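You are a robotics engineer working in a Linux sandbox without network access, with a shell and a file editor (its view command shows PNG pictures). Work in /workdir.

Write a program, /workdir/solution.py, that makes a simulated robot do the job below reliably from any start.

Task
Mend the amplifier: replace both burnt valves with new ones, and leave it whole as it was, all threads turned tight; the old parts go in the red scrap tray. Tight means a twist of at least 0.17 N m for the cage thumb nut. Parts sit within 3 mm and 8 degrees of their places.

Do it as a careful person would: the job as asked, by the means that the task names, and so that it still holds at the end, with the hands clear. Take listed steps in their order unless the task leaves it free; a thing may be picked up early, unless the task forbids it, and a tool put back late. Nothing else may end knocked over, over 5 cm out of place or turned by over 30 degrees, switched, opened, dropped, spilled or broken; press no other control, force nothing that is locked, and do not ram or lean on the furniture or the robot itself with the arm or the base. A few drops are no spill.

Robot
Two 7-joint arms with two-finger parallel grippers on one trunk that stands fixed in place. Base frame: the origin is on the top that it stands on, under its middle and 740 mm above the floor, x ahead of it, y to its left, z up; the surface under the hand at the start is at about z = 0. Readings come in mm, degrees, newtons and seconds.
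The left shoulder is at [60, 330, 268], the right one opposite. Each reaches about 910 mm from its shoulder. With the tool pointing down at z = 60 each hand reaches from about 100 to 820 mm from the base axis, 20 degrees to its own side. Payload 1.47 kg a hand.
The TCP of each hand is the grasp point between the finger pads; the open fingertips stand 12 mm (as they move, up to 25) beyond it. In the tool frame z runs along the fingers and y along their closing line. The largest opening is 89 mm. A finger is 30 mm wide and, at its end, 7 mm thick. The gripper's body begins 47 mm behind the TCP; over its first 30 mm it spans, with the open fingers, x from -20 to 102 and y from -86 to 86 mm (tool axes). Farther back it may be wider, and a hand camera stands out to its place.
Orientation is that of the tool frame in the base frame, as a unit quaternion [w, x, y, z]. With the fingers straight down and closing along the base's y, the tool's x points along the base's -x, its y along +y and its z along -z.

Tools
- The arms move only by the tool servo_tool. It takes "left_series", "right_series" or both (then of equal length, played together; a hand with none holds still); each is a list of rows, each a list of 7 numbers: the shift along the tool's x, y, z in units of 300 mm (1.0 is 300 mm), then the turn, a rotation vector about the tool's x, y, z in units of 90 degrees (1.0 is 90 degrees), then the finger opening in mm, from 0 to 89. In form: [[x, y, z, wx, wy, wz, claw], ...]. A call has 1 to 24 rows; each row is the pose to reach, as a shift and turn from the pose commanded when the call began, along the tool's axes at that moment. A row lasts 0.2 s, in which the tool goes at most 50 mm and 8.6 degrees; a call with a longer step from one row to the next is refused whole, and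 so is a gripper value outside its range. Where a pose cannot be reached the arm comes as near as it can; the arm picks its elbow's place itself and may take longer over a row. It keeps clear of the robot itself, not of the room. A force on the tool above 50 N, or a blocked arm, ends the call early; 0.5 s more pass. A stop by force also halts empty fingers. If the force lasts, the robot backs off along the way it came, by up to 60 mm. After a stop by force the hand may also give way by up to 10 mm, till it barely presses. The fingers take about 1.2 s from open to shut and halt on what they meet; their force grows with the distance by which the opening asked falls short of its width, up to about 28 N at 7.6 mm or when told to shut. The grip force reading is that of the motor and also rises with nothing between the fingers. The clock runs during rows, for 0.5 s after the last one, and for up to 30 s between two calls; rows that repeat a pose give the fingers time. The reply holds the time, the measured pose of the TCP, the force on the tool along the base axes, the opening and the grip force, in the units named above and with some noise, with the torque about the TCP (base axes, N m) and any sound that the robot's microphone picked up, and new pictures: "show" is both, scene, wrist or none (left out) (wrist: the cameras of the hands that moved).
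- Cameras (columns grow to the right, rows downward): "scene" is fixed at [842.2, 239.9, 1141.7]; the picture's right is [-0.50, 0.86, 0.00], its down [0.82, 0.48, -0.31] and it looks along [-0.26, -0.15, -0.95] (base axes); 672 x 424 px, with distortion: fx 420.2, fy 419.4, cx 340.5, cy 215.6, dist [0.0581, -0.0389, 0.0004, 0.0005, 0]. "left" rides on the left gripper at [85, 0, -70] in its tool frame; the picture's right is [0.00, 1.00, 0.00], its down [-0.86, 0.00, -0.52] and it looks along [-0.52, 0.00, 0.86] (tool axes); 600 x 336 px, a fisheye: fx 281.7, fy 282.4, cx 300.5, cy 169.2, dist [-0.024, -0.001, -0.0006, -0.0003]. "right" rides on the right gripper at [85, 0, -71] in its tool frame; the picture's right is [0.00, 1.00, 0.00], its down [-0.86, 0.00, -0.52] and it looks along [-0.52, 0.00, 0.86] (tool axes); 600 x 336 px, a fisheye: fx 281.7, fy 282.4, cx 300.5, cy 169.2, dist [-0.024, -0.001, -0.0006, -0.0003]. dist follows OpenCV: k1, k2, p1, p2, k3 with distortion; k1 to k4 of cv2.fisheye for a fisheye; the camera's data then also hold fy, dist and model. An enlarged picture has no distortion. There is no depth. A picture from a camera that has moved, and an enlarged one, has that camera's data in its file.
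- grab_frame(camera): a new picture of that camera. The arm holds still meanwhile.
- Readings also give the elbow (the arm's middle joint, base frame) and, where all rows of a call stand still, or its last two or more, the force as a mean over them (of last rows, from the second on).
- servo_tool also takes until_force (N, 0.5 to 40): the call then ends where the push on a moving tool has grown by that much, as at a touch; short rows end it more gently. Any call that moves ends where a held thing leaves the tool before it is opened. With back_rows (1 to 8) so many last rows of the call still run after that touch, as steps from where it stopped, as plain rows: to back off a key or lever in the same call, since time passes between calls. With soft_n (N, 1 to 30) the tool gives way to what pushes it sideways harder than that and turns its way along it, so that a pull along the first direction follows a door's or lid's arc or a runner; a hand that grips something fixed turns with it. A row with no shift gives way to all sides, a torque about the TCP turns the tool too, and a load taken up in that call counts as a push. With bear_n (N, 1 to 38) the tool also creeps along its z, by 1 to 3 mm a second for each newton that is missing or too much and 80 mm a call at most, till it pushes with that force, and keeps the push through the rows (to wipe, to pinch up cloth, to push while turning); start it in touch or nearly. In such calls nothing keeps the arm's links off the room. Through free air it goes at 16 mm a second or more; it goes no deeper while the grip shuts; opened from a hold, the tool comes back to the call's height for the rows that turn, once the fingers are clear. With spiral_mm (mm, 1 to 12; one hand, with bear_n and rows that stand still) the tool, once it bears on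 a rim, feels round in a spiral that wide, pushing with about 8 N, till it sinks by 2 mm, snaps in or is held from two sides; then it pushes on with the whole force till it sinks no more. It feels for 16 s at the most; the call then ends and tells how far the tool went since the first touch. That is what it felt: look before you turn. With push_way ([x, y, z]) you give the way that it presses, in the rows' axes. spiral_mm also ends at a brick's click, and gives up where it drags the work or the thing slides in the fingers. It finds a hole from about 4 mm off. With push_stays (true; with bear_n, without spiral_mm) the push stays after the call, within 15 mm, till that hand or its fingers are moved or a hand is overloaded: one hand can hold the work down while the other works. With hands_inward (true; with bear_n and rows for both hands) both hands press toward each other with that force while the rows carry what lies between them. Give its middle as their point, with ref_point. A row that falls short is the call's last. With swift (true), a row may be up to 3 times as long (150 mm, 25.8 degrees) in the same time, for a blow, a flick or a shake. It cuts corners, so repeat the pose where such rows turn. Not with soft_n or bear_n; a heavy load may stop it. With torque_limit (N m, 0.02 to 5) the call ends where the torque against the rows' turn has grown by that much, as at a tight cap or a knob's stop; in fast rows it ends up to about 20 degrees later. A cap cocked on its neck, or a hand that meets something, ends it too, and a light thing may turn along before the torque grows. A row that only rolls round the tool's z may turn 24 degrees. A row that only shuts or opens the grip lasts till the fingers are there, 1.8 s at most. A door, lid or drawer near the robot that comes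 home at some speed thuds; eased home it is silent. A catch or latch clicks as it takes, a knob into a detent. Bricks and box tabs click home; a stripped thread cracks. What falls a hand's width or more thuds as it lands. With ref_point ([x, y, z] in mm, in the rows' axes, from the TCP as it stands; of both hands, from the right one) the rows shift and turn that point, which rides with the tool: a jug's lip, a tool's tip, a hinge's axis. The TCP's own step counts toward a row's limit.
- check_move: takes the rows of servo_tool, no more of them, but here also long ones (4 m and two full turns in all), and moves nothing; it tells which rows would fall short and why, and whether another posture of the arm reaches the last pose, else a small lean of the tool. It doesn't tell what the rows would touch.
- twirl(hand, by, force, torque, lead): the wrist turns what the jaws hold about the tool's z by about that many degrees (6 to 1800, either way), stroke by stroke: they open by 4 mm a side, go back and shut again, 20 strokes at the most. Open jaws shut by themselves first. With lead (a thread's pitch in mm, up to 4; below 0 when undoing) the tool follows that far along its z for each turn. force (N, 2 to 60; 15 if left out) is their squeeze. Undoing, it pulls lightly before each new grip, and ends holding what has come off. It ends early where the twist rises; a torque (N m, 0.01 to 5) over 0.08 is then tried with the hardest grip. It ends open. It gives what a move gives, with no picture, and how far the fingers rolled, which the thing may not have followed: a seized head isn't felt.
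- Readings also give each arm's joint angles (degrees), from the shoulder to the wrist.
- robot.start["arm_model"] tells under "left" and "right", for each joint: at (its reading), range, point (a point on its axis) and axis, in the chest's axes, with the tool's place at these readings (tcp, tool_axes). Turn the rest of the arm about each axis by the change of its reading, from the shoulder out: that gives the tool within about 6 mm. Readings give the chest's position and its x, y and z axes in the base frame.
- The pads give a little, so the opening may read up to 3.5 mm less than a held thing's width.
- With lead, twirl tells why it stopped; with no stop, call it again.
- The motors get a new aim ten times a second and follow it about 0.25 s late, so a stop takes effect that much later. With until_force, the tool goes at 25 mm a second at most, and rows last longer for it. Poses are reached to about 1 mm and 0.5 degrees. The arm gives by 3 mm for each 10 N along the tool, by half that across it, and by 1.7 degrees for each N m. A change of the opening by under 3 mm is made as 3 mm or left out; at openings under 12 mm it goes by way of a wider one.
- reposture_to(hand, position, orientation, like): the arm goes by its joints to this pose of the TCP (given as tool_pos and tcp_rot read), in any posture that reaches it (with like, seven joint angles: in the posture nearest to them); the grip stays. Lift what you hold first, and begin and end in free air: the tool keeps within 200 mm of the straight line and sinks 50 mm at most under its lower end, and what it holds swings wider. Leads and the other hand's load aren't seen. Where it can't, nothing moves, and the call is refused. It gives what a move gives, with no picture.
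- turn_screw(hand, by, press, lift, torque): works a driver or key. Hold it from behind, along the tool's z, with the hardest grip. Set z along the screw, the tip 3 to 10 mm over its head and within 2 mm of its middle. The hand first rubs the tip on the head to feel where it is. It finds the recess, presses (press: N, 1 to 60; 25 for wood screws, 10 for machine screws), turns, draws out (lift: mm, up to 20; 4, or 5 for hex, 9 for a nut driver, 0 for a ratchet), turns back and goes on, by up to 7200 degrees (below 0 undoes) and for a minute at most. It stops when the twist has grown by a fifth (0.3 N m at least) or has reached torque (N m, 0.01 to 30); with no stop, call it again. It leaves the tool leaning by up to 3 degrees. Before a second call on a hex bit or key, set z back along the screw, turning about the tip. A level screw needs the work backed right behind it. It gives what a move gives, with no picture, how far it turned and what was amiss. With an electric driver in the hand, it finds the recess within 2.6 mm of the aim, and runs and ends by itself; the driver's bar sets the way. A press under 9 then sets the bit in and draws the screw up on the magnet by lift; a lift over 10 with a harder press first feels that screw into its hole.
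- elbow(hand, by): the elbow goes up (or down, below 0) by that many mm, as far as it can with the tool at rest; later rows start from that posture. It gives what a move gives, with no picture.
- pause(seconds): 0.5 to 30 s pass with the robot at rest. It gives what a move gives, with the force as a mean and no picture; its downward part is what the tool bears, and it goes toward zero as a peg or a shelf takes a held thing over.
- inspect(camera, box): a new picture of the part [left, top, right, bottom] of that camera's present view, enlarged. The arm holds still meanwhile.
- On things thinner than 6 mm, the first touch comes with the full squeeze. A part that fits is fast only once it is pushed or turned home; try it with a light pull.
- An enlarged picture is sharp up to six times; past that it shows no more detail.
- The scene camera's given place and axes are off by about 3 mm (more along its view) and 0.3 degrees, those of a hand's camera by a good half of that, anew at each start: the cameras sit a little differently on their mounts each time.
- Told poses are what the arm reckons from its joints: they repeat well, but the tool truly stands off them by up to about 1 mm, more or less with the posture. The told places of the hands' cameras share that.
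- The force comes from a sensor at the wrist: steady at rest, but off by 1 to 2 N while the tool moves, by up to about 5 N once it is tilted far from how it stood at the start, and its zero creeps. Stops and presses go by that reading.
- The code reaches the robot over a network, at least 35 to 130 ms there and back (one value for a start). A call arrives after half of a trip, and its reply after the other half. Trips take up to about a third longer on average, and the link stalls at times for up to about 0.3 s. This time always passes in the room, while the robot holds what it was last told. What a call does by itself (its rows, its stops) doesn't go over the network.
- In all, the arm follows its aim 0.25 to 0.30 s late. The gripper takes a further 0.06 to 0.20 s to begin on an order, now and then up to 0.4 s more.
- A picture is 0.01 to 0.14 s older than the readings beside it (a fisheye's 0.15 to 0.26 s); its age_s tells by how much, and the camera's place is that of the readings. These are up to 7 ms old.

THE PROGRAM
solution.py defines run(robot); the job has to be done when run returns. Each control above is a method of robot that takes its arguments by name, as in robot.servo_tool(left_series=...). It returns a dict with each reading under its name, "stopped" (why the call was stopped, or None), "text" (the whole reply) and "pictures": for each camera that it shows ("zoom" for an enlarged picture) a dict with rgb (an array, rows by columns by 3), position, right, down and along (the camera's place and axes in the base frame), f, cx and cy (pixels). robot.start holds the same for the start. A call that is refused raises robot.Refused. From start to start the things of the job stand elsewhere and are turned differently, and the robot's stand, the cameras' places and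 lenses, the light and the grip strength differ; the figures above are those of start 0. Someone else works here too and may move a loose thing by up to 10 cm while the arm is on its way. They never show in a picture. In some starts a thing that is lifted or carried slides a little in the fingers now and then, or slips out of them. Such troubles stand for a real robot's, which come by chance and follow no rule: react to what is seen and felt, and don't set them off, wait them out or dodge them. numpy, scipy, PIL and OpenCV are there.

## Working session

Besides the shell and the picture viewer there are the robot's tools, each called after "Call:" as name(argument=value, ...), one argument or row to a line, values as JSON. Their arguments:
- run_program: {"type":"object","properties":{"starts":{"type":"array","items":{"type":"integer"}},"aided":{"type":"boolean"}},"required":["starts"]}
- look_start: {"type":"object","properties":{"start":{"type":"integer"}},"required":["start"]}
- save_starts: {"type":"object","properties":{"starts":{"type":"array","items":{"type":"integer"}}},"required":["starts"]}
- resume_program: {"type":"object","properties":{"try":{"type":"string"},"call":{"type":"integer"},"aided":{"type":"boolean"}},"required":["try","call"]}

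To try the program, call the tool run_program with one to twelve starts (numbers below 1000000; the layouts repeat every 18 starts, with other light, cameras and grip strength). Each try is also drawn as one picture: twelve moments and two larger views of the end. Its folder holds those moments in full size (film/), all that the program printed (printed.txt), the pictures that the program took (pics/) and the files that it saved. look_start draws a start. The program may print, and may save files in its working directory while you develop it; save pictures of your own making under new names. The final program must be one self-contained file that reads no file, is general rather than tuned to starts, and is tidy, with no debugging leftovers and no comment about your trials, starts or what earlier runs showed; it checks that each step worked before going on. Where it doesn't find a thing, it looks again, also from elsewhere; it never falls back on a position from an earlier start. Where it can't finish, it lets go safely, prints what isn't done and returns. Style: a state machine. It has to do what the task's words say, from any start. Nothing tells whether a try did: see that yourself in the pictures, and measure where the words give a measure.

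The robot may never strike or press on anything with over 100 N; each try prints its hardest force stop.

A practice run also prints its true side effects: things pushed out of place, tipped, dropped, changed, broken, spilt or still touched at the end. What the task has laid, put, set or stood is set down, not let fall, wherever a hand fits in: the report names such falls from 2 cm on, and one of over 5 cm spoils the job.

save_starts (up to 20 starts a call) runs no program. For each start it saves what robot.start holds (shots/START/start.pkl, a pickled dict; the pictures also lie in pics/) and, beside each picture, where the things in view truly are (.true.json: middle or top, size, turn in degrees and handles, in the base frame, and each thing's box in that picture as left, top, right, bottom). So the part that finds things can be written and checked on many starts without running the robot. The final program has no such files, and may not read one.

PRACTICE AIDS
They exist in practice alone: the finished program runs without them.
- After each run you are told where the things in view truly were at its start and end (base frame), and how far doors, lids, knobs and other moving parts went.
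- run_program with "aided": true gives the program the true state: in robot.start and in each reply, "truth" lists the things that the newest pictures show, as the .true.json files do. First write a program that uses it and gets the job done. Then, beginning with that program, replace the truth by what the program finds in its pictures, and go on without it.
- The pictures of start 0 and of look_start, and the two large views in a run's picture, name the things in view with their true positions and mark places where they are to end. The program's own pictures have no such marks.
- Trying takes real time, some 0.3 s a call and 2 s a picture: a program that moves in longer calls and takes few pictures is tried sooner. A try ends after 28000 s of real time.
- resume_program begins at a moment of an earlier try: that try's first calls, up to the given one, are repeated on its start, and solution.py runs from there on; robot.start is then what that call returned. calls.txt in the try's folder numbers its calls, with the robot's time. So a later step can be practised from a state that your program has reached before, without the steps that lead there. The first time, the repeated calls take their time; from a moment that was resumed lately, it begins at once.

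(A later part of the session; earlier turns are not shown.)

```bash
cd /workdir; ls; wc -l src/*.py
```

```text
__pycache__
dbg.py
ed.py
lab.py
m1.py
m2.py
m3.py
m4.py
m5.py
m6.py
m7.py
m8.py
m_a.txt
m_b.txt
mk.sh
mock.py
mocks.sh
mont.py
old
pics
pk.py
runs
shots
solution.py
src
start0
sumtruth.py
t1.py
t10.py
t11.py
t12.py
t13.py
t14.py
t15.py
t16.py
t17.py
t18.py
t19.py
t2.py
t20.py
t21.py
t22.py
t23.py
t24.py
t25.py
t26.py
t27.py
t28.py
t29.py
t3.py
t4.py
t5.py
t6.py
t7.py
t8.py
t9.py
ts.sh
tt.sh
v
   148 src/a_geom.py
   231 src/b_arm.py
    70 src/base0.py
   136 src/c_view.py
   191 src/d_fit.py
    91 src/dev.py
    19 src/e1.py
     1 src/e10.py
     3 src/e11.py
     3 src/e12.py
    29 src/e13.py
     4 src/e14.py
    23 src/e15.py
    22 src/e2.py
    31 src/e3.py
    25 src/e4.py
    57 src/e5.py
    39 src/e6.py
    25 src/e7.py
    17 src/e8.py
    32 src/e9.py
    79 src/e_plan.py
   218 src/f_things.py
   166 src/g_room.py
   455 src/h_hand.py
   673 src/i_job.py
  2788 total
```

```bash
cd /workdir; cat src/a_geom.py src/b_arm.py
```

```text
"""Mends the amplifier: takes off the thumb nuts and the cage, scraps the two burnt valves, plugs in the new ones
with their stripes to the arrows, and puts the cage back under tight nuts.

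Lengths are in mm, angles in degrees, forces in N. Things are found roughly by their colours and then exactly by
fitting their outlines to pictures. The state machine is the class Job, at the end."""

import collections
import copy
import functools
import itertools
import math

import cv2
import numpy as np
from scipy import ndimage, spatial
from scipy.spatial.transform import Rotation

EX, EY, EZ = np.eye(3)
DOWN = np.diag([-1.0, 1.0, -1.0])
HANDS = ("left", "right")


# ---------------------------------------------------------------- geometry

def vec(*values):
    return np.array(values, float)


def norm(v):
    return float(np.linalg.norm(v))


def unit(v):
    return np.asarray(v, float) / max(norm(v), 1e-12)


def wrap(degrees, period=360.0):
    return (degrees + period / 2) % period - period / 2


def turn(axis, degrees):
    return Rotation.from_rotvec(unit(axis) * math.radians(degrees)).as_matrix()


def rotvec(R):
    return Rotation.from_matrix(R).as_rotvec(degrees=True)


def from_rotvec(w):
    return Rotation.from_rotvec(w, degrees=True).as_matrix()


def heading(v):
    return math.degrees(math.atan2(v[1], v[0]))


def level(degrees):
    return vec(math.cos(math.radians(degrees)), math.sin(math.radians(degrees)), 0)


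def angle_between(a, b):
    return math.degrees(math.acos(np.clip(unit(a) @ unit(b), -1, 1)))


def axes_from(z, x):
    """The frame with this z whose x lies as near to the given x as it can."""
    z = unit(z)
    x = unit(x - (x @ z) * z)
    return np.column_stack([x, np.cross(z, x), z])


def pointing_down(camera_side, lean=0.0):
    """Tool axes with the camera at that heading; a lean swings the fingers toward the camera's side."""
    return axes_from(-EZ, level(camera_side)) @ turn(EY, lean)


class Pose:
    """A rigid placement: a frame's origin p and axes R."""

    def __init__(self, p, R):
        self.p, self.R = np.array(p, float), np.array(R, float)

    def __mul__(self, other):
        return Pose(self.p + self.R @ other.p, self.R @ other.R)

    def __call__(self, points):
        return np.asarray(points, float) @ self.R.T + self.p

    def inverse(self):
        return Pose(-self.R.T @ self.p, self.R.T)

    def moved(self, shift):
        return Pose(self.p + shift, self.R)

    def advanced(self, distance):
        return self.moved(self.R[:, 2] * distance)

    def toward(self, other, share):
        w = rotvec(self.R.T @ other.R)
        return Pose(self.p + share * (other.p - self.p), self.R @ from_rotvec(share * w))

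    def gap(self, other):
        return norm(other.p - self.p), norm(rotvec(self.R.T @ other.R))

    @property
    def yaw(self):
        return heading(self.R[:, 0])


def flat_pose(x, y, yaw, z=0.0):
    return Pose([x, y, z], turn(EZ, yaw))


# A box is a (pose, low corner, high corner).

def box(pose, xs, ys, zs):
    return pose, vec(min(xs), min(ys), min(zs)), vec(max(xs), max(ys), max(zs))


def rod(a, b, radius):
    way = b - a
    return box(Pose(a, axes_from(way, np.cross(way, EZ + 0.01 * EX))), (-radius, radius), (-radius, radius),
               (-radius / 2, norm(way) + radius / 2))


def hidden_by(boxes, eye, points):
    """Which points lie behind one of the boxes, seen from the eye."""
    hidden = np.zeros(points.shape[:-1], bool)
    for pose, low, high in boxes:
        inverse = pose.inverse()
        start = inverse(eye)
        way = inverse(points) - start
        way[np.abs(way) < 1e-9] = 1e-9
        a, b = (low - start) / way, (high - start) / way
        enter, leave = np.minimum(a, b).max(-1), np.maximum(a, b).min(-1)
        hidden |= (enter < leave) & (enter < 1) & (leave > 0)
    return hidden


def distance_to(boxes, points):
    """How far each point is from the nearest box; negative inside one."""
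    nearest = np.full(points.shape[:-1], np.inf)
    for pose, low, high in boxes:
        beyond = np.abs(pose.inverse()(points) - (low + high) / 2) - (high - low) / 2
        nearest = np.minimum(nearest, np.linalg.norm(np.maximum(beyond, 0), axis=-1) + np.minimum(beyond.max(-1), 0))
    return nearest


# ---------------------------------------------------------------- arms

class Setback(Exception):
    """A step did not work."""


class Kinematics:
    """One arm's joint chain, from the model that the robot gives at the start."""

    def __init__(self, model, chest):
        self.rest = np.array(model["at"], float)
        self.low, self.high = np.array(model["range"], float).T
        self.points = chest(model["point"])
        self.axes = np.array([unit(chest.R @ a) for a in model["axis"]])
        u, _, vt = np.linalg.svd(chest.R @ np.array(model["tool_axes"]).T)
        self.tool = Pose(chest(model["tcp"]), u @ vt)
        self.shoulder = self.points[0]

    def forward(self, joints):
        """The tool's pose, and each joint's point and axis."""
        turns = Rotation.from_rotvec(self.axes * np.radians(joints - self.rest)[:, None]).as_matrix()
        p, R = np.zeros(3), np.eye(3)
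        points, axes = np.empty((7, 3)), np.empty((7, 3))
        for i in range(7):
            points[i], axes[i] = p + R @ self.points[i], R @ self.axes[i]
            R = R @ turns[i]
            p = points[i] - R @ self.points[i]
        return Pose(p, R) * self.tool, points, axes

    def solve(self, pose, seed, margin=4.0):
        """Joint angles near the seed, the elbow a little higher, that reach the pose; or None.

        The last joint is left free."""
        joints = np.array(seed, float)
        low, high = np.r_[self.low[:6] + margin, -720], np.r_[self.high[:6] - margin, 720]
        joints[2] -= 0.1 * wrap(joints[2], 180)
        for _ in range(40):
            tool, points, axes = self.forward(joints)
            error = np.r_[(pose.p - tool.p) / 300, np.radians(rotvec(pose.R @ tool.R.T))]
            if norm(error) < 3e-3:
                return joints
            J = np.vstack([np.cross(axes, tool.p - points).T / 300, axes.T])
            error *= min(1.0, 0.4 / norm(error))
            for _ in range(2):
                step = J.T @ np.linalg.solve(J @ J.T + (1e-4 + 0.02 * norm(error)) * np.eye(6), error)
                J = J * (np.where(step > 0, high - joints, joints - low) > 0.01)
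            joints = np.clip(joints + np.degrees(step), low, high)
        return None


def fingertip(opening):
    """How far the fingertips stand beyond the TCP."""
    return math.sqrt(55 ** 2 - (opening / 2 - 9) ** 2) - 29.3


def gripper_points(opening):
    """Points on the skin of the gripper and its camera, in the tool frame."""
    pad, tip = opening / 2, fingertip(opening)
    finger = [(pad, tip), (pad + 3.5, tip), (pad, tip - 10), (pad, tip - 25)]
    finger += [(pad + 7 + 0.4 * back, tip - back) for back in (0, 2.5, 5, 8, 11, 15, 20, 28, 38, 50, 61)]
    points = [(x, side * y, z) for y, z in finger for side in (-1, 1) for x in (-15, -7.5, 0, 7.5, 15)]
    points += [(x, y * (pad + 41), -47) for x in (-20, -7, 7, 20) for y in np.linspace(-1, 1, 11)]
    points += [(38 * math.cos(a), 58 * math.sin(a), z) for a in np.arange(16) * math.pi / 8 for z in (-78, -115, -150)]
    points += [(x, y, -47) for x in np.linspace(32, 102, 7) for y in (-26, -13, 0, 13, 26)]
    return np.array(points + [(102, y, z) for y in (-26, 0, 26) for z in (-70, -95)])


class Arm:
    """One hand: its readings, the pose it was last told, and its moves."""

    def __init__(self, link, side):
        self.link, self.side = link, side
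        start = link.latest
        chest = Pose(start["chest position"], np.array(start["chest axes"]).T)
        self.chain = Kinematics(start["arm_model"][side], chest)
        self.aim = self.pose
        self.claw = min(89.0, self.opening)
        self.camera = self.load = None

    def reading(self, name):
        return np.array(self.link.latest[f"{self.side}_{name}"], float)

    @property
    def pose(self):
        w, x, y, z = self.reading("tcp_rot")
        return Pose(self.reading("tool_pos"), Rotation.from_quat([x, y, z, w]).as_matrix())

    @property
    def joints(self):
        return self.reading("joint angles")

    @property
    def force(self):
        return self.reading("wrist_force")

    @property
    def torque(self):
        return self.reading("wrist_torque")

    @property
    def opening(self):
        return float(self.reading("opening"))

    def finger_boxes(self):
        tool, pad, tip = self.pose, self.opening / 2, fingertip(self.opening)
        return [item for side in (-1, 1) for item in (
            box(tool, (-16, 16), (side * (pad - 0.5), side * (pad + 10)), (tip - 40, tip + 1)),
            box(tool, (-18, 18), (side * (pad + 2), side * (pad + 38)), (-60, tip - 30)))]

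    def shape(self, with_camera=True):
        """Boxes round the arm as it stands."""
        tool, points = self.pose, self.chain.forward(self.joints)[1]
        boxes = [rod(points[a], points[b], radius) for a, b, radius in ((0, 2, 68), (3, 4, 85), (4, 6, 56))]
        boxes += [rod(points[0] * (1, 1, 0), points[0], 65), box(tool, (-38, 38), (-60, 60), (-150, -55))]
        return boxes + self.finger_boxes() + ([box(tool, (30, 104), (-30, 30), (-120, -47))] if with_camera else [])

    def play(self, steps, **options):
        """Runs (pose, opening) rows. Returns why the call was stopped, or None."""
        for first in range(0, len(steps), 24):
            part, rows, roll = steps[first:first + 24], [], np.zeros(3)
            for pose, claw in part:
                shift = self.aim.inverse() * pose
                w = rotvec(shift.R)
                if norm(w) > 1e-6 and norm(w - roll) > 180:
                    w = w - 360 * unit(w)
                roll = w
                rows.append([*map(float, shift.p / 300), *map(float, w / 90), float(claw)])
            stopped = self.link.call("servo_tool", **{f"{self.side}_series": rows}, **options)["stopped"]
            way = [self.aim] + [pose for pose, _ in part]
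            self.aim, self.claw = part[-1]
            distance, angle = self.aim.gap(self.pose)
            if stopped and "row's line" in stopped:
                self.aim = self.nearest_on(way)
            elif stopped or "bear_n" in options or (distance > 15 or angle > 5) and norm(self.force) < 10:
                self.aim = self.pose
            if stopped:
                return stopped
        return None

    def nearest_on(self, way):
        """The pose on a chain of rows that is nearest to the measured one."""
        here = self.pose
        poses = [a.toward(b, share) for a, b in zip(way, way[1:]) for share in np.linspace(0, 1, 41)]
        return min(poses, key=lambda pose: math.hypot(*pose.gap(here)))

    def line(self, start, end, claw, step=45.0, twist=8.0):
        distance, angle = start.gap(end)
        count = max(1, math.ceil(distance / step), math.ceil(angle / twist))
        return [(start.toward(end, k / count), claw) for k in range(1, count + 1)]

    def go(self, *poses, claw=None, step=45.0, twist=8.0, rest=0, **options):
        """Moves through the poses on straight lines."""
        claw = self.claw if claw is None else claw
        steps, start = [], self.aim
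        for pose in poses:
            steps += self.line(start, pose, claw, step, twist)
            start = pose
        return self.play(steps + steps[-1:] * rest, **options)

    def forearm_gap(self, joints, boxes):
        """How near the middle line of forearm and wrist comes to these boxes."""
        points = self.chain.forward(joints)[1]
        return distance_to(boxes, np.linspace(points[3], points[4], 8)).min()

    def column_gap(self, pose):
        """How near the gripper and its camera come to the axis of the arm's own column."""
        corners = pose([(102, 0, -70), (0, 60, -100), (0, -60, -100), (-38, 0, -100)])
        return np.linalg.norm((corners - self.chain.shoulder)[:, :2], axis=1).min()

    def course(self, goal, start, joints, boxes):
        """The poses on a straight way to the goal and the joint angles at its end, or None.

        It rolls the way round that keeps the wrist off its stop, never lets the wrist straighten out, keeps the
        forearm off the boxes and the gripper off the column."""
        swing = unit(np.cross(start.R[:, 2], goal.R[:, 2])) * angle_between(start.R[:, 2], goal.R[:, 2])
        roll = rotvec((from_rotvec(swing) @ start.R).T @ goal.R)[2]

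        def way(twist):
            count = max(1, math.ceil(norm(goal.p - start.p) / 45), math.ceil(abs(twist) / 20 + norm(swing) / 10))
            return [Pose(start.p + s * (goal.p - start.p), from_rotvec(s * swing) @ start.R @ turn(EZ, s * twist))
                    for s in np.arange(1, count + 1) / count]

        least_bend, least_gap = min(18.0, joints[5]), min(95.0, self.forearm_gap(joints, boxes) - 3)
        for pose in way(roll)[-1::-2][::-1]:
            joints = self.chain.solve(pose, joints)
            if joints is None or joints[5] < least_bend or self.forearm_gap(joints, boxes) < least_gap:
                return None
        tool, _, axes = self.chain.forward(joints)
        roll += (wrap(joints[6]) - joints[6]) * np.sign(axes[6] @ tool.R[:, 2])
        joints[6] = wrap(joints[6])
        poses = way(roll)
        if abs(joints[6]) > self.chain.high[6] or min(map(self.column_gap, poses)) < min(110, self.column_gap(start) - 3):
            return None
        return poses, joints

    def settle(self, goal):
        """Trims the aim if the tool has come to rest beside the goal."""
        here = self.pose
        miss = goal.p - here.p
        if norm(np.cross(miss, goal.R[:, 2])) > 1.0 or here.gap(goal)[1] > 0.7:
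            self.go(Pose(self.aim.p + 0.7 * miss, goal.R @ here.R.T @ self.aim.R))

    def grip(self, claw, rest=0):
        self.play([(self.aim, claw)] * (1 + rest))
        return self.opening

    def rolls(self, start, degrees, claw, advance=0.0, twist=23.5):
        count = max(1, math.ceil(abs(degrees) / twist))
        return [(start * Pose(EZ * advance * k / count, turn(EZ, degrees * k / count)), claw)
                for k in range(1, count + 1)]

    def roll_room(self):
        """How far the wrist can roll about the tool's z: (back, forth), the first one negative."""
        tool, _, axes = self.chain.forward(self.joints)
        ends = np.sign(axes[6] @ tool.R[:, 2]) * (vec(self.chain.low[6], self.chain.high[6]) - self.joints[6])
        return ends.min(), ends.max()


class Link:
    """The robot's controls, with the newest readings and the number of snaps heard."""

    def __init__(self, robot):
        self.robot, self.latest, self.snaps = robot, dict(robot.start), 0

    def call(self, control, **arguments):
        reply = getattr(self.robot, control)(**arguments)
        self.latest.update(reply)
        self.snaps += any("heard" in line and "snap" in line for line in reply["text"].splitlines())
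        return reply
```

```bash
cd /workdir; cat src/c_view.py src/d_fit.py src/e_plan.py
```

```text
# ---------------------------------------------------------------- pictures

BOX_LATTICE = np.stack(np.meshgrid(*[np.linspace(0, 1, 4)] * 3), -1).reshape(-1, 3)


def ramp(value, low, high):
    return np.clip((value - low) / (high - low), 0, 1)


def sample(image, uv):
    """Bilinear samples of an image at pixel places of any shape."""
    flat = uv.reshape(-1, 2).astype(np.float32)
    count = len(flat)
    padded = np.zeros((math.ceil(max(count, 1) / 1024) * 1024, 2), np.float32)
    padded[:count] = flat
    values = cv2.remap(image, padded.reshape(-1, 1024, 2), None, cv2.INTER_LINEAR, borderMode=cv2.BORDER_REPLICATE)
    return values.reshape(-1, *image.shape[2:])[:count].reshape(uv.shape[:-1] + image.shape[2:])


class View:
    """A picture with its camera, the pose of the tool that carried it and the boxes that may hide things in it."""

    def __init__(self, picture, tool=None, screens=(), grey=None):
        self.rgb, self.grey = np.asarray(picture["rgb"]), grey
        self.size = vec(self.rgb.shape[1], self.rgb.shape[0])
        u, _, vt = np.linalg.svd(np.column_stack([picture[k] for k in ("right", "down", "along")]))
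        self.pose = Pose(picture["position"], u @ vt)
        self.f = vec(picture["f"], picture.get("fy", picture["f"]))
        self.centre = vec(picture["cx"], picture["cy"])
        self.model, self.dist = picture.get("model"), picture.get("dist")
        self.tool, self.screens, self.blurred = tool, list(screens), {}

    def placed(self, pose):
        """The same picture, taken as seen from another camera pose."""
        view = copy.copy(self)
        view.pose = pose
        return view

    def project(self, points):
        c = (np.asarray(points, float) - self.pose.p) @ self.pose.R
        if self.model == "fisheye":
            r = np.maximum(np.hypot(c[..., 0], c[..., 1]), 1e-9)
            a = np.minimum(np.arctan2(r, c[..., 2]), 1.8)
            xy = c[..., :2] * (a * np.polyval([*self.dist[::-1], 1], a * a) / r)[..., None]
        else:
            xy = c[..., :2] / np.maximum(c[..., 2:], 1e-3)
            if self.model == "radial":
                k1, k2, p1, p2, k3 = self.dist
                x, y = xy[..., 0], xy[..., 1]
                r2 = np.minimum(x * x + y * y, 1.6)
                gain = 1 + k1 * r2 + k2 * r2 ** 2 + k3 * r2 ** 3
                xy = np.stack([x * gain + 2 * p1 * x * y + p2 * (r2 + 2 * x * x),
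                               y * gain + p1 * (r2 + 2 * y * y) + 2 * p2 * x * y], -1)
        return xy * self.f + self.centre

    def within(self, uv, border=1.0):
        inside = np.all((uv >= border) & (uv <= self.size - 1 - border), axis=-1)
        if self.model == "fisheye":
            inside &= np.linalg.norm((uv - self.centre) / self.f, axis=-1) < 1.03
        return inside

    def sees(self, points, screens=()):
        """The points' pixels, and which of them are in sight."""
        uv = self.project(points)
        seen = self.within(uv)
        seen[seen] = ~hidden_by(self.screens + list(screens), self.pose.p, points[seen])
        return uv, seen

    def mask(self, boxes=()):
        """1 at the pixels that neither these boxes nor the robot cover."""
        clear = np.ones(self.rgb.shape[:2], np.uint8)
        for pose, low, high in self.screens + list(boxes):
            points = pose(low + (high - low) * BOX_LATTICE)
            uv = self.project(points[(points - self.pose.p) @ self.pose.R[:, 2] > 10])
            if len(uv) > 2:
                cv2.fillConvexPoly(clear, cv2.convexHull(np.clip(uv, -9000, 9000).astype(np.int32)), 0)
        return clear

    def colours(self, grain, point):
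        """The picture in units of the table's grey, blurred over that many millimetres at the point."""
        key = "tints", round(max(0.6, grain * self.scale(point)), 1)
        if key not in self.blurred:
            self.blurred[key] = cv2.GaussianBlur((self.rgb / self.grey).astype(np.float32), (0, 0), key[1])
        return self.blurred[key]

    def table_grey(self):
        xs, ys = np.meshgrid(np.arange(350, 780, 8.0), np.arange(-500, 500, 8.0))
        uv, seen = self.sees(np.stack([xs, ys, 0 * xs], -1))
        colours = sample(self.rgb, uv[seen]).astype(float) + 1
        return np.median(colours[colours.max(1) < 1.3 * colours.min(1)], 0)

    def scale(self, point):
        """Pixels to the millimetre at that point."""
        offset = point - self.pose.p
        return self.f[0] / (norm(offset) if self.model == "fisheye" else max(offset @ self.pose.R[:, 2], 1.0))

    def softened(self, blur):
        """The picture's logarithm, blurred, so that edges count by their contrast."""
        key = round(blur, 1)
        if key not in self.blurred:
            self.blurred[key] = cv2.GaussianBlur(np.log(self.rgb.astype(np.float32) + 20), (0, 0), key)
        return self.blurred[key]


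class Camera:
    """The scene camera, or one that rides on an arm; error is how far it sits off its told place, in tool axes."""

    def __init__(self, link, name, arms):
        self.link, self.name, self.arms, self.arm = link, name, arms, arms.get(name)
        self.error, self.grey = np.zeros(3), None
        self.lens = self.view_of(link.latest["pictures"][name])
        self.grey = self.lens.grey = self.lens.table_grey()
        self.mount = self.arm.pose.inverse() * self.lens.pose if self.arm else None

    def view_of(self, picture):
        screens = [box for arm in self.arms.values() for box in arm.shape(with_camera=arm is not self.arm)]
        view = View(picture, self.arm.pose if self.arm else None, screens, self.grey)
        return view.placed(view.pose.moved(view.tool.R @ self.error)) if self.arm else view

    def whole(self):
        return self.view_of(self.link.call("grab_frame", camera=self.name)["pictures"][self.name])

    def close_up(self, point, radius):
        """An enlarged picture of a ball round the point."""
        lens = self.lens.placed(self.arm.pose * self.mount) if self.arm else self.lens
        half = min(max(16.0, radius * lens.scale(point)), lens.size[0] / 2)
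        middle = np.clip(lens.project(point), 16, lens.size - 16)
        box = np.r_[np.maximum(middle - half, 0), np.minimum(middle + half, lens.size)]
        return self.view_of(self.link.call("inspect", camera=self.name, box=[int(v) for v in box])["pictures"]["zoom"])

    def vantage(self, point, axes, distance, slant=18.0):
        """The tool's pose with these axes that shows the point from that far, clear of the fingers."""
        ray = vec(-math.sin(math.radians(slant)), 0, math.cos(math.radians(slant)))
        return Pose(point - axes @ (self.mount.p + distance * ray), axes)


# ---------------------------------------------------------------- fitting outlines to pictures
# An outline is a table with a row for each edge point: place (3), tangent (3), outward way (3) and shade,
# which is 1 where the inner side is the darker one, -1 where it is the lighter one and 0 where either may be.

def edge_rows(places, tangents, outward, shade):
    rows = np.empty((len(places), 10))
    rows[:, :3], rows[:, 3:6], rows[:, 6:9], rows[:, 9] = places, tangents, outward, shade
    return rows


def straight_edge(a, b, outward, shade=0, count=12):
    share = (np.arange(count)[:, None] + 0.5) / count
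    a, b = np.asarray(a, float), np.asarray(b, float)
    return edge_rows(a + share * (b - a), unit(b - a), outward, shade)


def round_edge(centre, radius, shade=0, count=48):
    a = np.arange(count) * 2 * math.pi / count
    radial = np.column_stack([np.cos(a), np.sin(a), np.zeros(count)])
    return edge_rows(centre + radius * radial, np.cross(EZ, radial), radial, shade)


def oblong_edge(x0, x1, y0, y1, z, shade=0, spacing=6.0):
    corners = [vec(x0, y0, z), vec(x1, y0, z), vec(x1, y1, z), vec(x0, y1, z)]
    return np.vstack([straight_edge(a, b, np.cross(unit(b - a), EZ), shade, max(4, int(norm(b - a) / spacing)))
                      for a, b in zip(corners, corners[1:] + corners[:1])])


def lathe_edges(profile, eye, shade=0, spacing=1.5):
    """The silhouette of a convex turned body, given by (height, radius) pairs, seen from the eye."""
    side, reach = math.atan2(eye[1], eye[0]), math.hypot(eye[0], eye[1])
    rows, limits = [], [0.0 if eye[2] > profile[0][0] else math.pi]
    for (z0, r0), (z1, r1) in zip(profile, profile[1:]):
        cosine = (r0 + (r1 - r0) * (eye[2] - z0) / (z1 - z0)) / max(reach, 1e-6)
        limits.append(math.acos(np.clip(cosine, -1, 1)))
        if abs(cosine) < 1:
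            for a in (side + limits[-1], side - limits[-1]):
                radial = vec(math.cos(a), math.sin(a), 0)
                rows.append(straight_edge(radial * r0 + EZ * z0, radial * r1 + EZ * z1,
                                          unit(radial * (z1 - z0) - EZ * (r1 - r0)), shade,
                                          max(1, int(math.hypot(z1 - z0, r1 - r0) / spacing))))
    limits.append(0.0 if eye[2] < profile[-1][0] else math.pi)
    for (z, r), below, above in zip(profile, limits, limits[1:]):
        rim = round_edge(EZ * z, r, shade, max(8, int(2 * math.pi * r / spacing)))
        off = np.arccos(np.clip(rim[:, 6:8] @ vec(math.cos(side), math.sin(side)), -1, 1))
        rim[:, 6:9] = rim[:, :3] - EZ * (profile[0][0] + profile[-1][0]) / 2
        rows.append(rim[(off > min(below, above)) & (off < max(below, above))])
    return np.vstack(rows)


class Fit:
    """A fitted pose; support is the share of the outline in view that lies on an edge."""

    def __init__(self, pose, support, seen):
        self.pose, self.support, self.seen = pose, support, seen


def crossings(view, outline, pose, screens):
    """An outline's points in sight: their places, pixels, outward ways in the picture and shades; and how many it has."""
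    rows = outline(pose.inverse()(view.pose.p))
    total = len(rows)
    rows = rows[view.sees(pose(rows[:, :3]) + 4 * unit(view.pose.p - pose.p), screens)[1]]
    places = pose(rows[:, :3])
    uv = view.project(places)
    across = (view.project(places + 0.1 * rows[:, 3:6] @ pose.R.T) - uv)[:, ::-1] * [1, -1]
    across /= np.linalg.norm(across, axis=1, keepdims=True) + 1e-12
    across *= np.sign(np.sum(across * (view.project(places + 0.1 * rows[:, 6:9] @ pose.R.T) - uv), 1, keepdims=True))
    return places, uv, across, rows[:, 9], total


def edge_layers(view, point, reach, faint=0.05):
    """For 16 ways, and then for 8 of either shade: how strong an edge runs across it within that reach of each pixel."""
    scale = view.scale(point)
    blur = max(0.8, 0.35 * scale)
    image = view.softened(blur).mean(-1)
    gx, gy = (cv2.Sobel(image, -1, *order) * blur / 4 for order in ((1, 0), (0, 1)))
    size = np.hypot(gx, gy) + 1e-6
    disc = cv2.getStructuringElement(cv2.MORPH_ELLIPSE, (2 * max(1, round(reach * scale)) + 1,) * 2)
    layers = [cv2.dilate(size / (size + faint) * ramp((gx * math.cos(a) + gy * math.sin(a)) / size, 0.85, 0.96), disc)
              for a in np.arange(16) * math.pi / 8]
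    return np.array(layers + [np.maximum(layers[k], layers[k + 8]) for k in range(8)])


def scan_outline(views, outline, poses, shifts, reach, screens):
    """How well the outline lies on edges for each pose moved by each shift."""
    sums, counts = np.zeros((len(poses), len(shifts))), np.zeros((len(poses), 1))
    for view in views:
        layers = edge_layers(view, poses[0].p, reach)
        for k, pose in enumerate(poses):
            places, uv, across, shade, total = crossings(view, outline, pose, screens)
            way = np.rint(np.arctan2(across[:, 1], across[:, 0]) * 8 / math.pi).astype(int)
            layer = np.where(shade == 0, 16 + way % 8, (way + 8 * (shade < 0)) % 16)
            slopes = np.stack([view.project(places + axis) - uv for axis in (EX, EY, EZ)])
            u, v = np.moveaxis(np.clip(uv + np.tensordot(shifts, slopes, 1) + 0.5, 0, view.size - 1).astype(int), -1, 0)
            sums[k] += layers[layer, v, u].sum(1) + 0.25 * (total - len(uv))
            counts[k] += total
    return sums / counts


def edge_profiles(views, outline, pose, frame, reach, screens):
    """Edge strength across each outline point, and how each moves with shifts along and turns about the frame's axes."""
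    steps = np.linspace(-reach, reach, 61)
    strengths, slopes, total = [], [], 0
    for view in views:
        places, uv, across, shade, count = crossings(view, outline, pose, screens)
        total += count
        if not len(uv):
            continue
        along, shade = across[:, ::-1] * [1, -1], shade[:, None]
        scale = view.scale(pose.p)
        blur = max(0.9, scale * reach / 30)
        image = view.softened(blur)
        spots = uv[:, None] + across[:, None] * (steps * scale)[:, None]
        slope = sum(sample(image, spots + (blur * across + k * along)[:, None])
                    - sample(image, spots + (k * along - blur * across)[:, None]) for k in (-2, 0, 2)) / 3
        either = np.linalg.norm(slope, axis=-1) / math.sqrt(3)
        strength = np.where(shade == 0, either, np.maximum(0, slope.mean(-1) * shade))
        strengths.append(strength * view.within(spots))
        motions = [np.broadcast_to(axis, places.shape) for axis in frame.R.T]
        motions += [np.cross(axis, places - frame.p) * math.radians(1) for axis in frame.R.T]
        slopes.append(np.column_stack([np.sum((view.project(places + 0.1 * m) - uv) * across, 1) * 10 / scale
                                       for m in motions]))
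    if not strengths:
        return steps, np.zeros((0, 61)), np.zeros((0, 6)), total
    return steps, np.vstack(strengths), np.vstack(slopes), total


def fit_outline(views, outline, pose, slack, screens=(), frame=None, faint=0.05, fine=0.5):
    """Moves a pose until its outline lies on the pictures' edges.

    slack is how far off the pose may be: shifts along and turns about its own axes or the frame's, 0 for what is known."""
    slack, screens, frame = np.array(slack, float), list(screens), frame or pose
    body = frame.inverse() * pose
    random, moved = np.random.default_rng(0), np.zeros(6)
    fine = max(fine, 1.5 / max(view.scale(pose.p) for view in views))
    reach = max(1.5 * slack[:3].max(), 2 * fine)
    while True:
        steps, strength, J, total = edge_profiles(views, outline, frame * body, frame, reach, screens)
        if len(J) < 12:
            return Fit(pose, 0.0, 0.0)
        worth = strength / (strength + faint)
        spread = slack * min(1.0, reach / (1.5 * slack[:3].max()))
        mean, root = np.zeros(6), np.diag(spread * 0.6)
        for _ in range(10):
            trials = mean + random.standard_normal((500, 6)) @ root.T
            trials[0] = mean
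            cells = np.clip(np.rint((trials @ J.T) / reach * 30 + 30).astype(int), 0, 60)
            merit = worth[np.arange(len(J)), cells].mean(1)
            merit -= 0.01 * np.sum(((moved + trials) / np.maximum(slack, 1e-6)) ** 2, 1)
            best = trials[np.argsort(-merit)[:40]]
            root = np.linalg.cholesky(np.cov(best.T) * 1.2 + 0.1 * root @ root.T + 1e-14 * np.eye(6))
            mean = best.mean(0)
        moved += mean
        frame = frame * Pose(mean[:3], from_rotvec(mean[3:]))
        if reach <= 3 * fine:
            break
        reach = max(reach / 2.5, 3 * fine)
    free = slack > 0
    for _ in range(3):
        steps, strength, J, total = edge_profiles(views, outline, frame * body, frame, 2 * fine, screens)
        if len(J) < 12:
            return Fit(pose, 0.0, 0.0)
        peaks = np.argmax(strength * np.exp(-0.5 * (steps / (2 * fine)) ** 2), 1)
        peak, offset = strength[np.arange(len(J)), peaks], steps[peaks]
        prior, change = np.diag((0.3 * fine / slack[free]) ** 2), np.zeros(free.sum())
        for _ in range(8):
            error = offset - J[:, free] @ change
            weight = (peak / (peak + faint)) ** 2 / (1 + (error / (0.5 * fine)) ** 2) ** 2
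            normal = J[:, free].T @ (weight[:, None] * J[:, free]) + prior
            change = np.linalg.solve(normal, J[:, free].T @ (weight * offset) - prior @ moved[free])
        step = np.zeros(6)
        step[free] = change
        moved += step
        frame = frame * Pose(step[:3], from_rotvec(step[3:]))
    return Fit(frame * body, float(np.mean((peak > 0.6 * faint) & (np.abs(error) < fine))), len(J) / total)


def mount_error(views, outline, pose, slack, height, screens=()):
    """How far a hand's camera sits off its told place, from a level outline at that height seen from several sides."""
    rows, places = [np.hstack([np.zeros((3, 2)), 0.05 * np.eye(3)])], [np.zeros(3)]
    for view in views:
        fit = fit_outline([view], outline, pose, slack, screens)
        if fit.support < 0.45:
            return None
        ray = fit.pose(EZ * height) - view.pose.p
        rows.append(np.hstack([np.eye(2), np.outer(ray[:2] / ray[2], view.tool.R[2]) - view.tool.R[:2]]))
        places.append(fit.pose.p[:2])
    error = np.linalg.lstsq(np.vstack(rows), np.concatenate(places), rcond=None)[0][2:]
    return error if norm(error) < 9 else None


# ---------------------------------------------------------------- finding things by their colours
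# A pattern is a list of (points, tint, weight): where on a thing that tint shows, or, with a weight below 0, does not.

def tint_of(colours, tint):
    """How well colours, in units of the table's grey, match a tint: 0 to 1."""
    r, g, b = np.moveaxis(colours + 0.03, -1, 0)
    light, warm, cool = (r + g + b) / 3, r / g, b / g
    if tint == "red":
        return ramp(warm, 1.3, 1.55) * ramp(cool, 0.7, 0.85)
    if tint == "wood":
        return ramp(-cool, -0.93, -0.85) * ramp(-warm, -1.45, -1.3) * ramp(light, 0.6, 0.9)
    if tint == "yellow":
        return ramp(-cool, -0.75, -0.55) * ramp(warm, 0.95, 1.08) * ramp(-warm, -1.7, -1.45)
    if tint == "dark":
        return ramp(-light, -0.8, -0.45) * ramp(-warm, -1.5, -1.3) * ramp(warm, 0.6, 0.75)
    if tint == "black":
        return ramp(-light, -0.75, -0.3) * ramp(-warm, -1.3, -1.15) * ramp(warm, 0.75, 0.88) * ramp(cool, 0.72, 0.88)
    neutral = ramp(-np.hypot(warm - 1, cool - 1), -0.16, -0.09)
    return neutral * ramp(light, 0.5, 0.65) * (ramp(-light, -1.6, -1.35) if tint == "table" else 1)


def spots(xs, ys, z):
    return [(x, y, z) for x in xs for y in ys]


def ring(radius, count, z):
    return [(*(radius * level(k * 360 / count))[:2], z) for k in range(count)]


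def both(*values):
    return [*values, *(-v for v in values)]


class Plan:
    """Pictures laid out on level planes over a part of the table."""

    def __init__(self, views, centre, half, step, hidden=()):
        self.step, self.centre, self.layers = step, vec(centre[0], centre[1], 0), {}
        self.half = np.ceil(np.broadcast_to(half, 2) / step).astype(int)
        self.pictures = [(view, view.colours(0.4 * step, self.centre), view.mask(hidden)) for view in views]

    def cells(self, z, rim=0):
        xs, ys = (np.arange(-n - rim, n + rim + 1) * self.step for n in self.half)
        return self.centre + np.stack([*np.meshgrid(xs, ys, indexing="ij"), np.full((len(xs), len(ys)), z)], -1)

    def tints(self, z, tint, rim=0):
        """For each picture: the tint's match at each cell, and whether the cell is in sight."""
        if (z, rim) not in self.layers:
            cells = self.cells(z, rim)
            places = [view.project(cells) for view, _, _ in self.pictures]
            self.layers[z, rim] = [(sample(colours, uv), view.within(uv) & (sample(mask, uv) > 0))
                                   for (view, colours, mask), uv in zip(self.pictures, places)]
        return (np.array([tint_of(colours, tint) for colours, _ in self.layers[z, rim]]),
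                np.array([seen for _, seen in self.layers[z, rim]]))

    def locate(self, pattern, yaws, count=1, apart=40.0):
        """The best places for a pattern: (merit from -1 to 1, pose) pairs."""
        probes = [(point, tint, weight / len(points)) for points, tint, weight in pattern for point in points]
        rim = math.ceil(max(math.hypot(x, y) for (x, y, _), _, _ in probes) / self.step)
        evidence = {}
        for z, tint in {(z, tint) for (_, _, z), tint, _ in probes}:
            match, seen = self.tints(z, tint, rim)
            evidence[z, tint] = (((2 * match - 1) * seen).sum(0) / np.maximum(seen.sum(0), 1)).astype(np.float32)
        nx, ny = 2 * self.half + 1
        merits = np.zeros((len(yaws), nx, ny), np.float32)
        for merit, yaw in zip(merits, yaws):
            R = turn(EZ, yaw)
            for point, tint, weight in probes:
                i, j = rim + np.rint(R[:2] @ point / self.step).astype(int)
                merit += np.float32(weight) * evidence[point[2], tint][i:i + nx, j:j + ny]
        merits /= sum(abs(weight) for _, _, weight in pattern)
        best, cells, found = merits.max(0), self.cells(0.0), []
        for _ in range(count):
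            i, j = np.unravel_index(best.argmax(), best.shape)
            found.append((float(best[i, j]), Pose(cells[i, j], turn(EZ, yaws[merits[:, i, j].argmax()]))))
            best[np.linalg.norm(cells - cells[i, j], axis=-1) < apart] = -1
        return found
```

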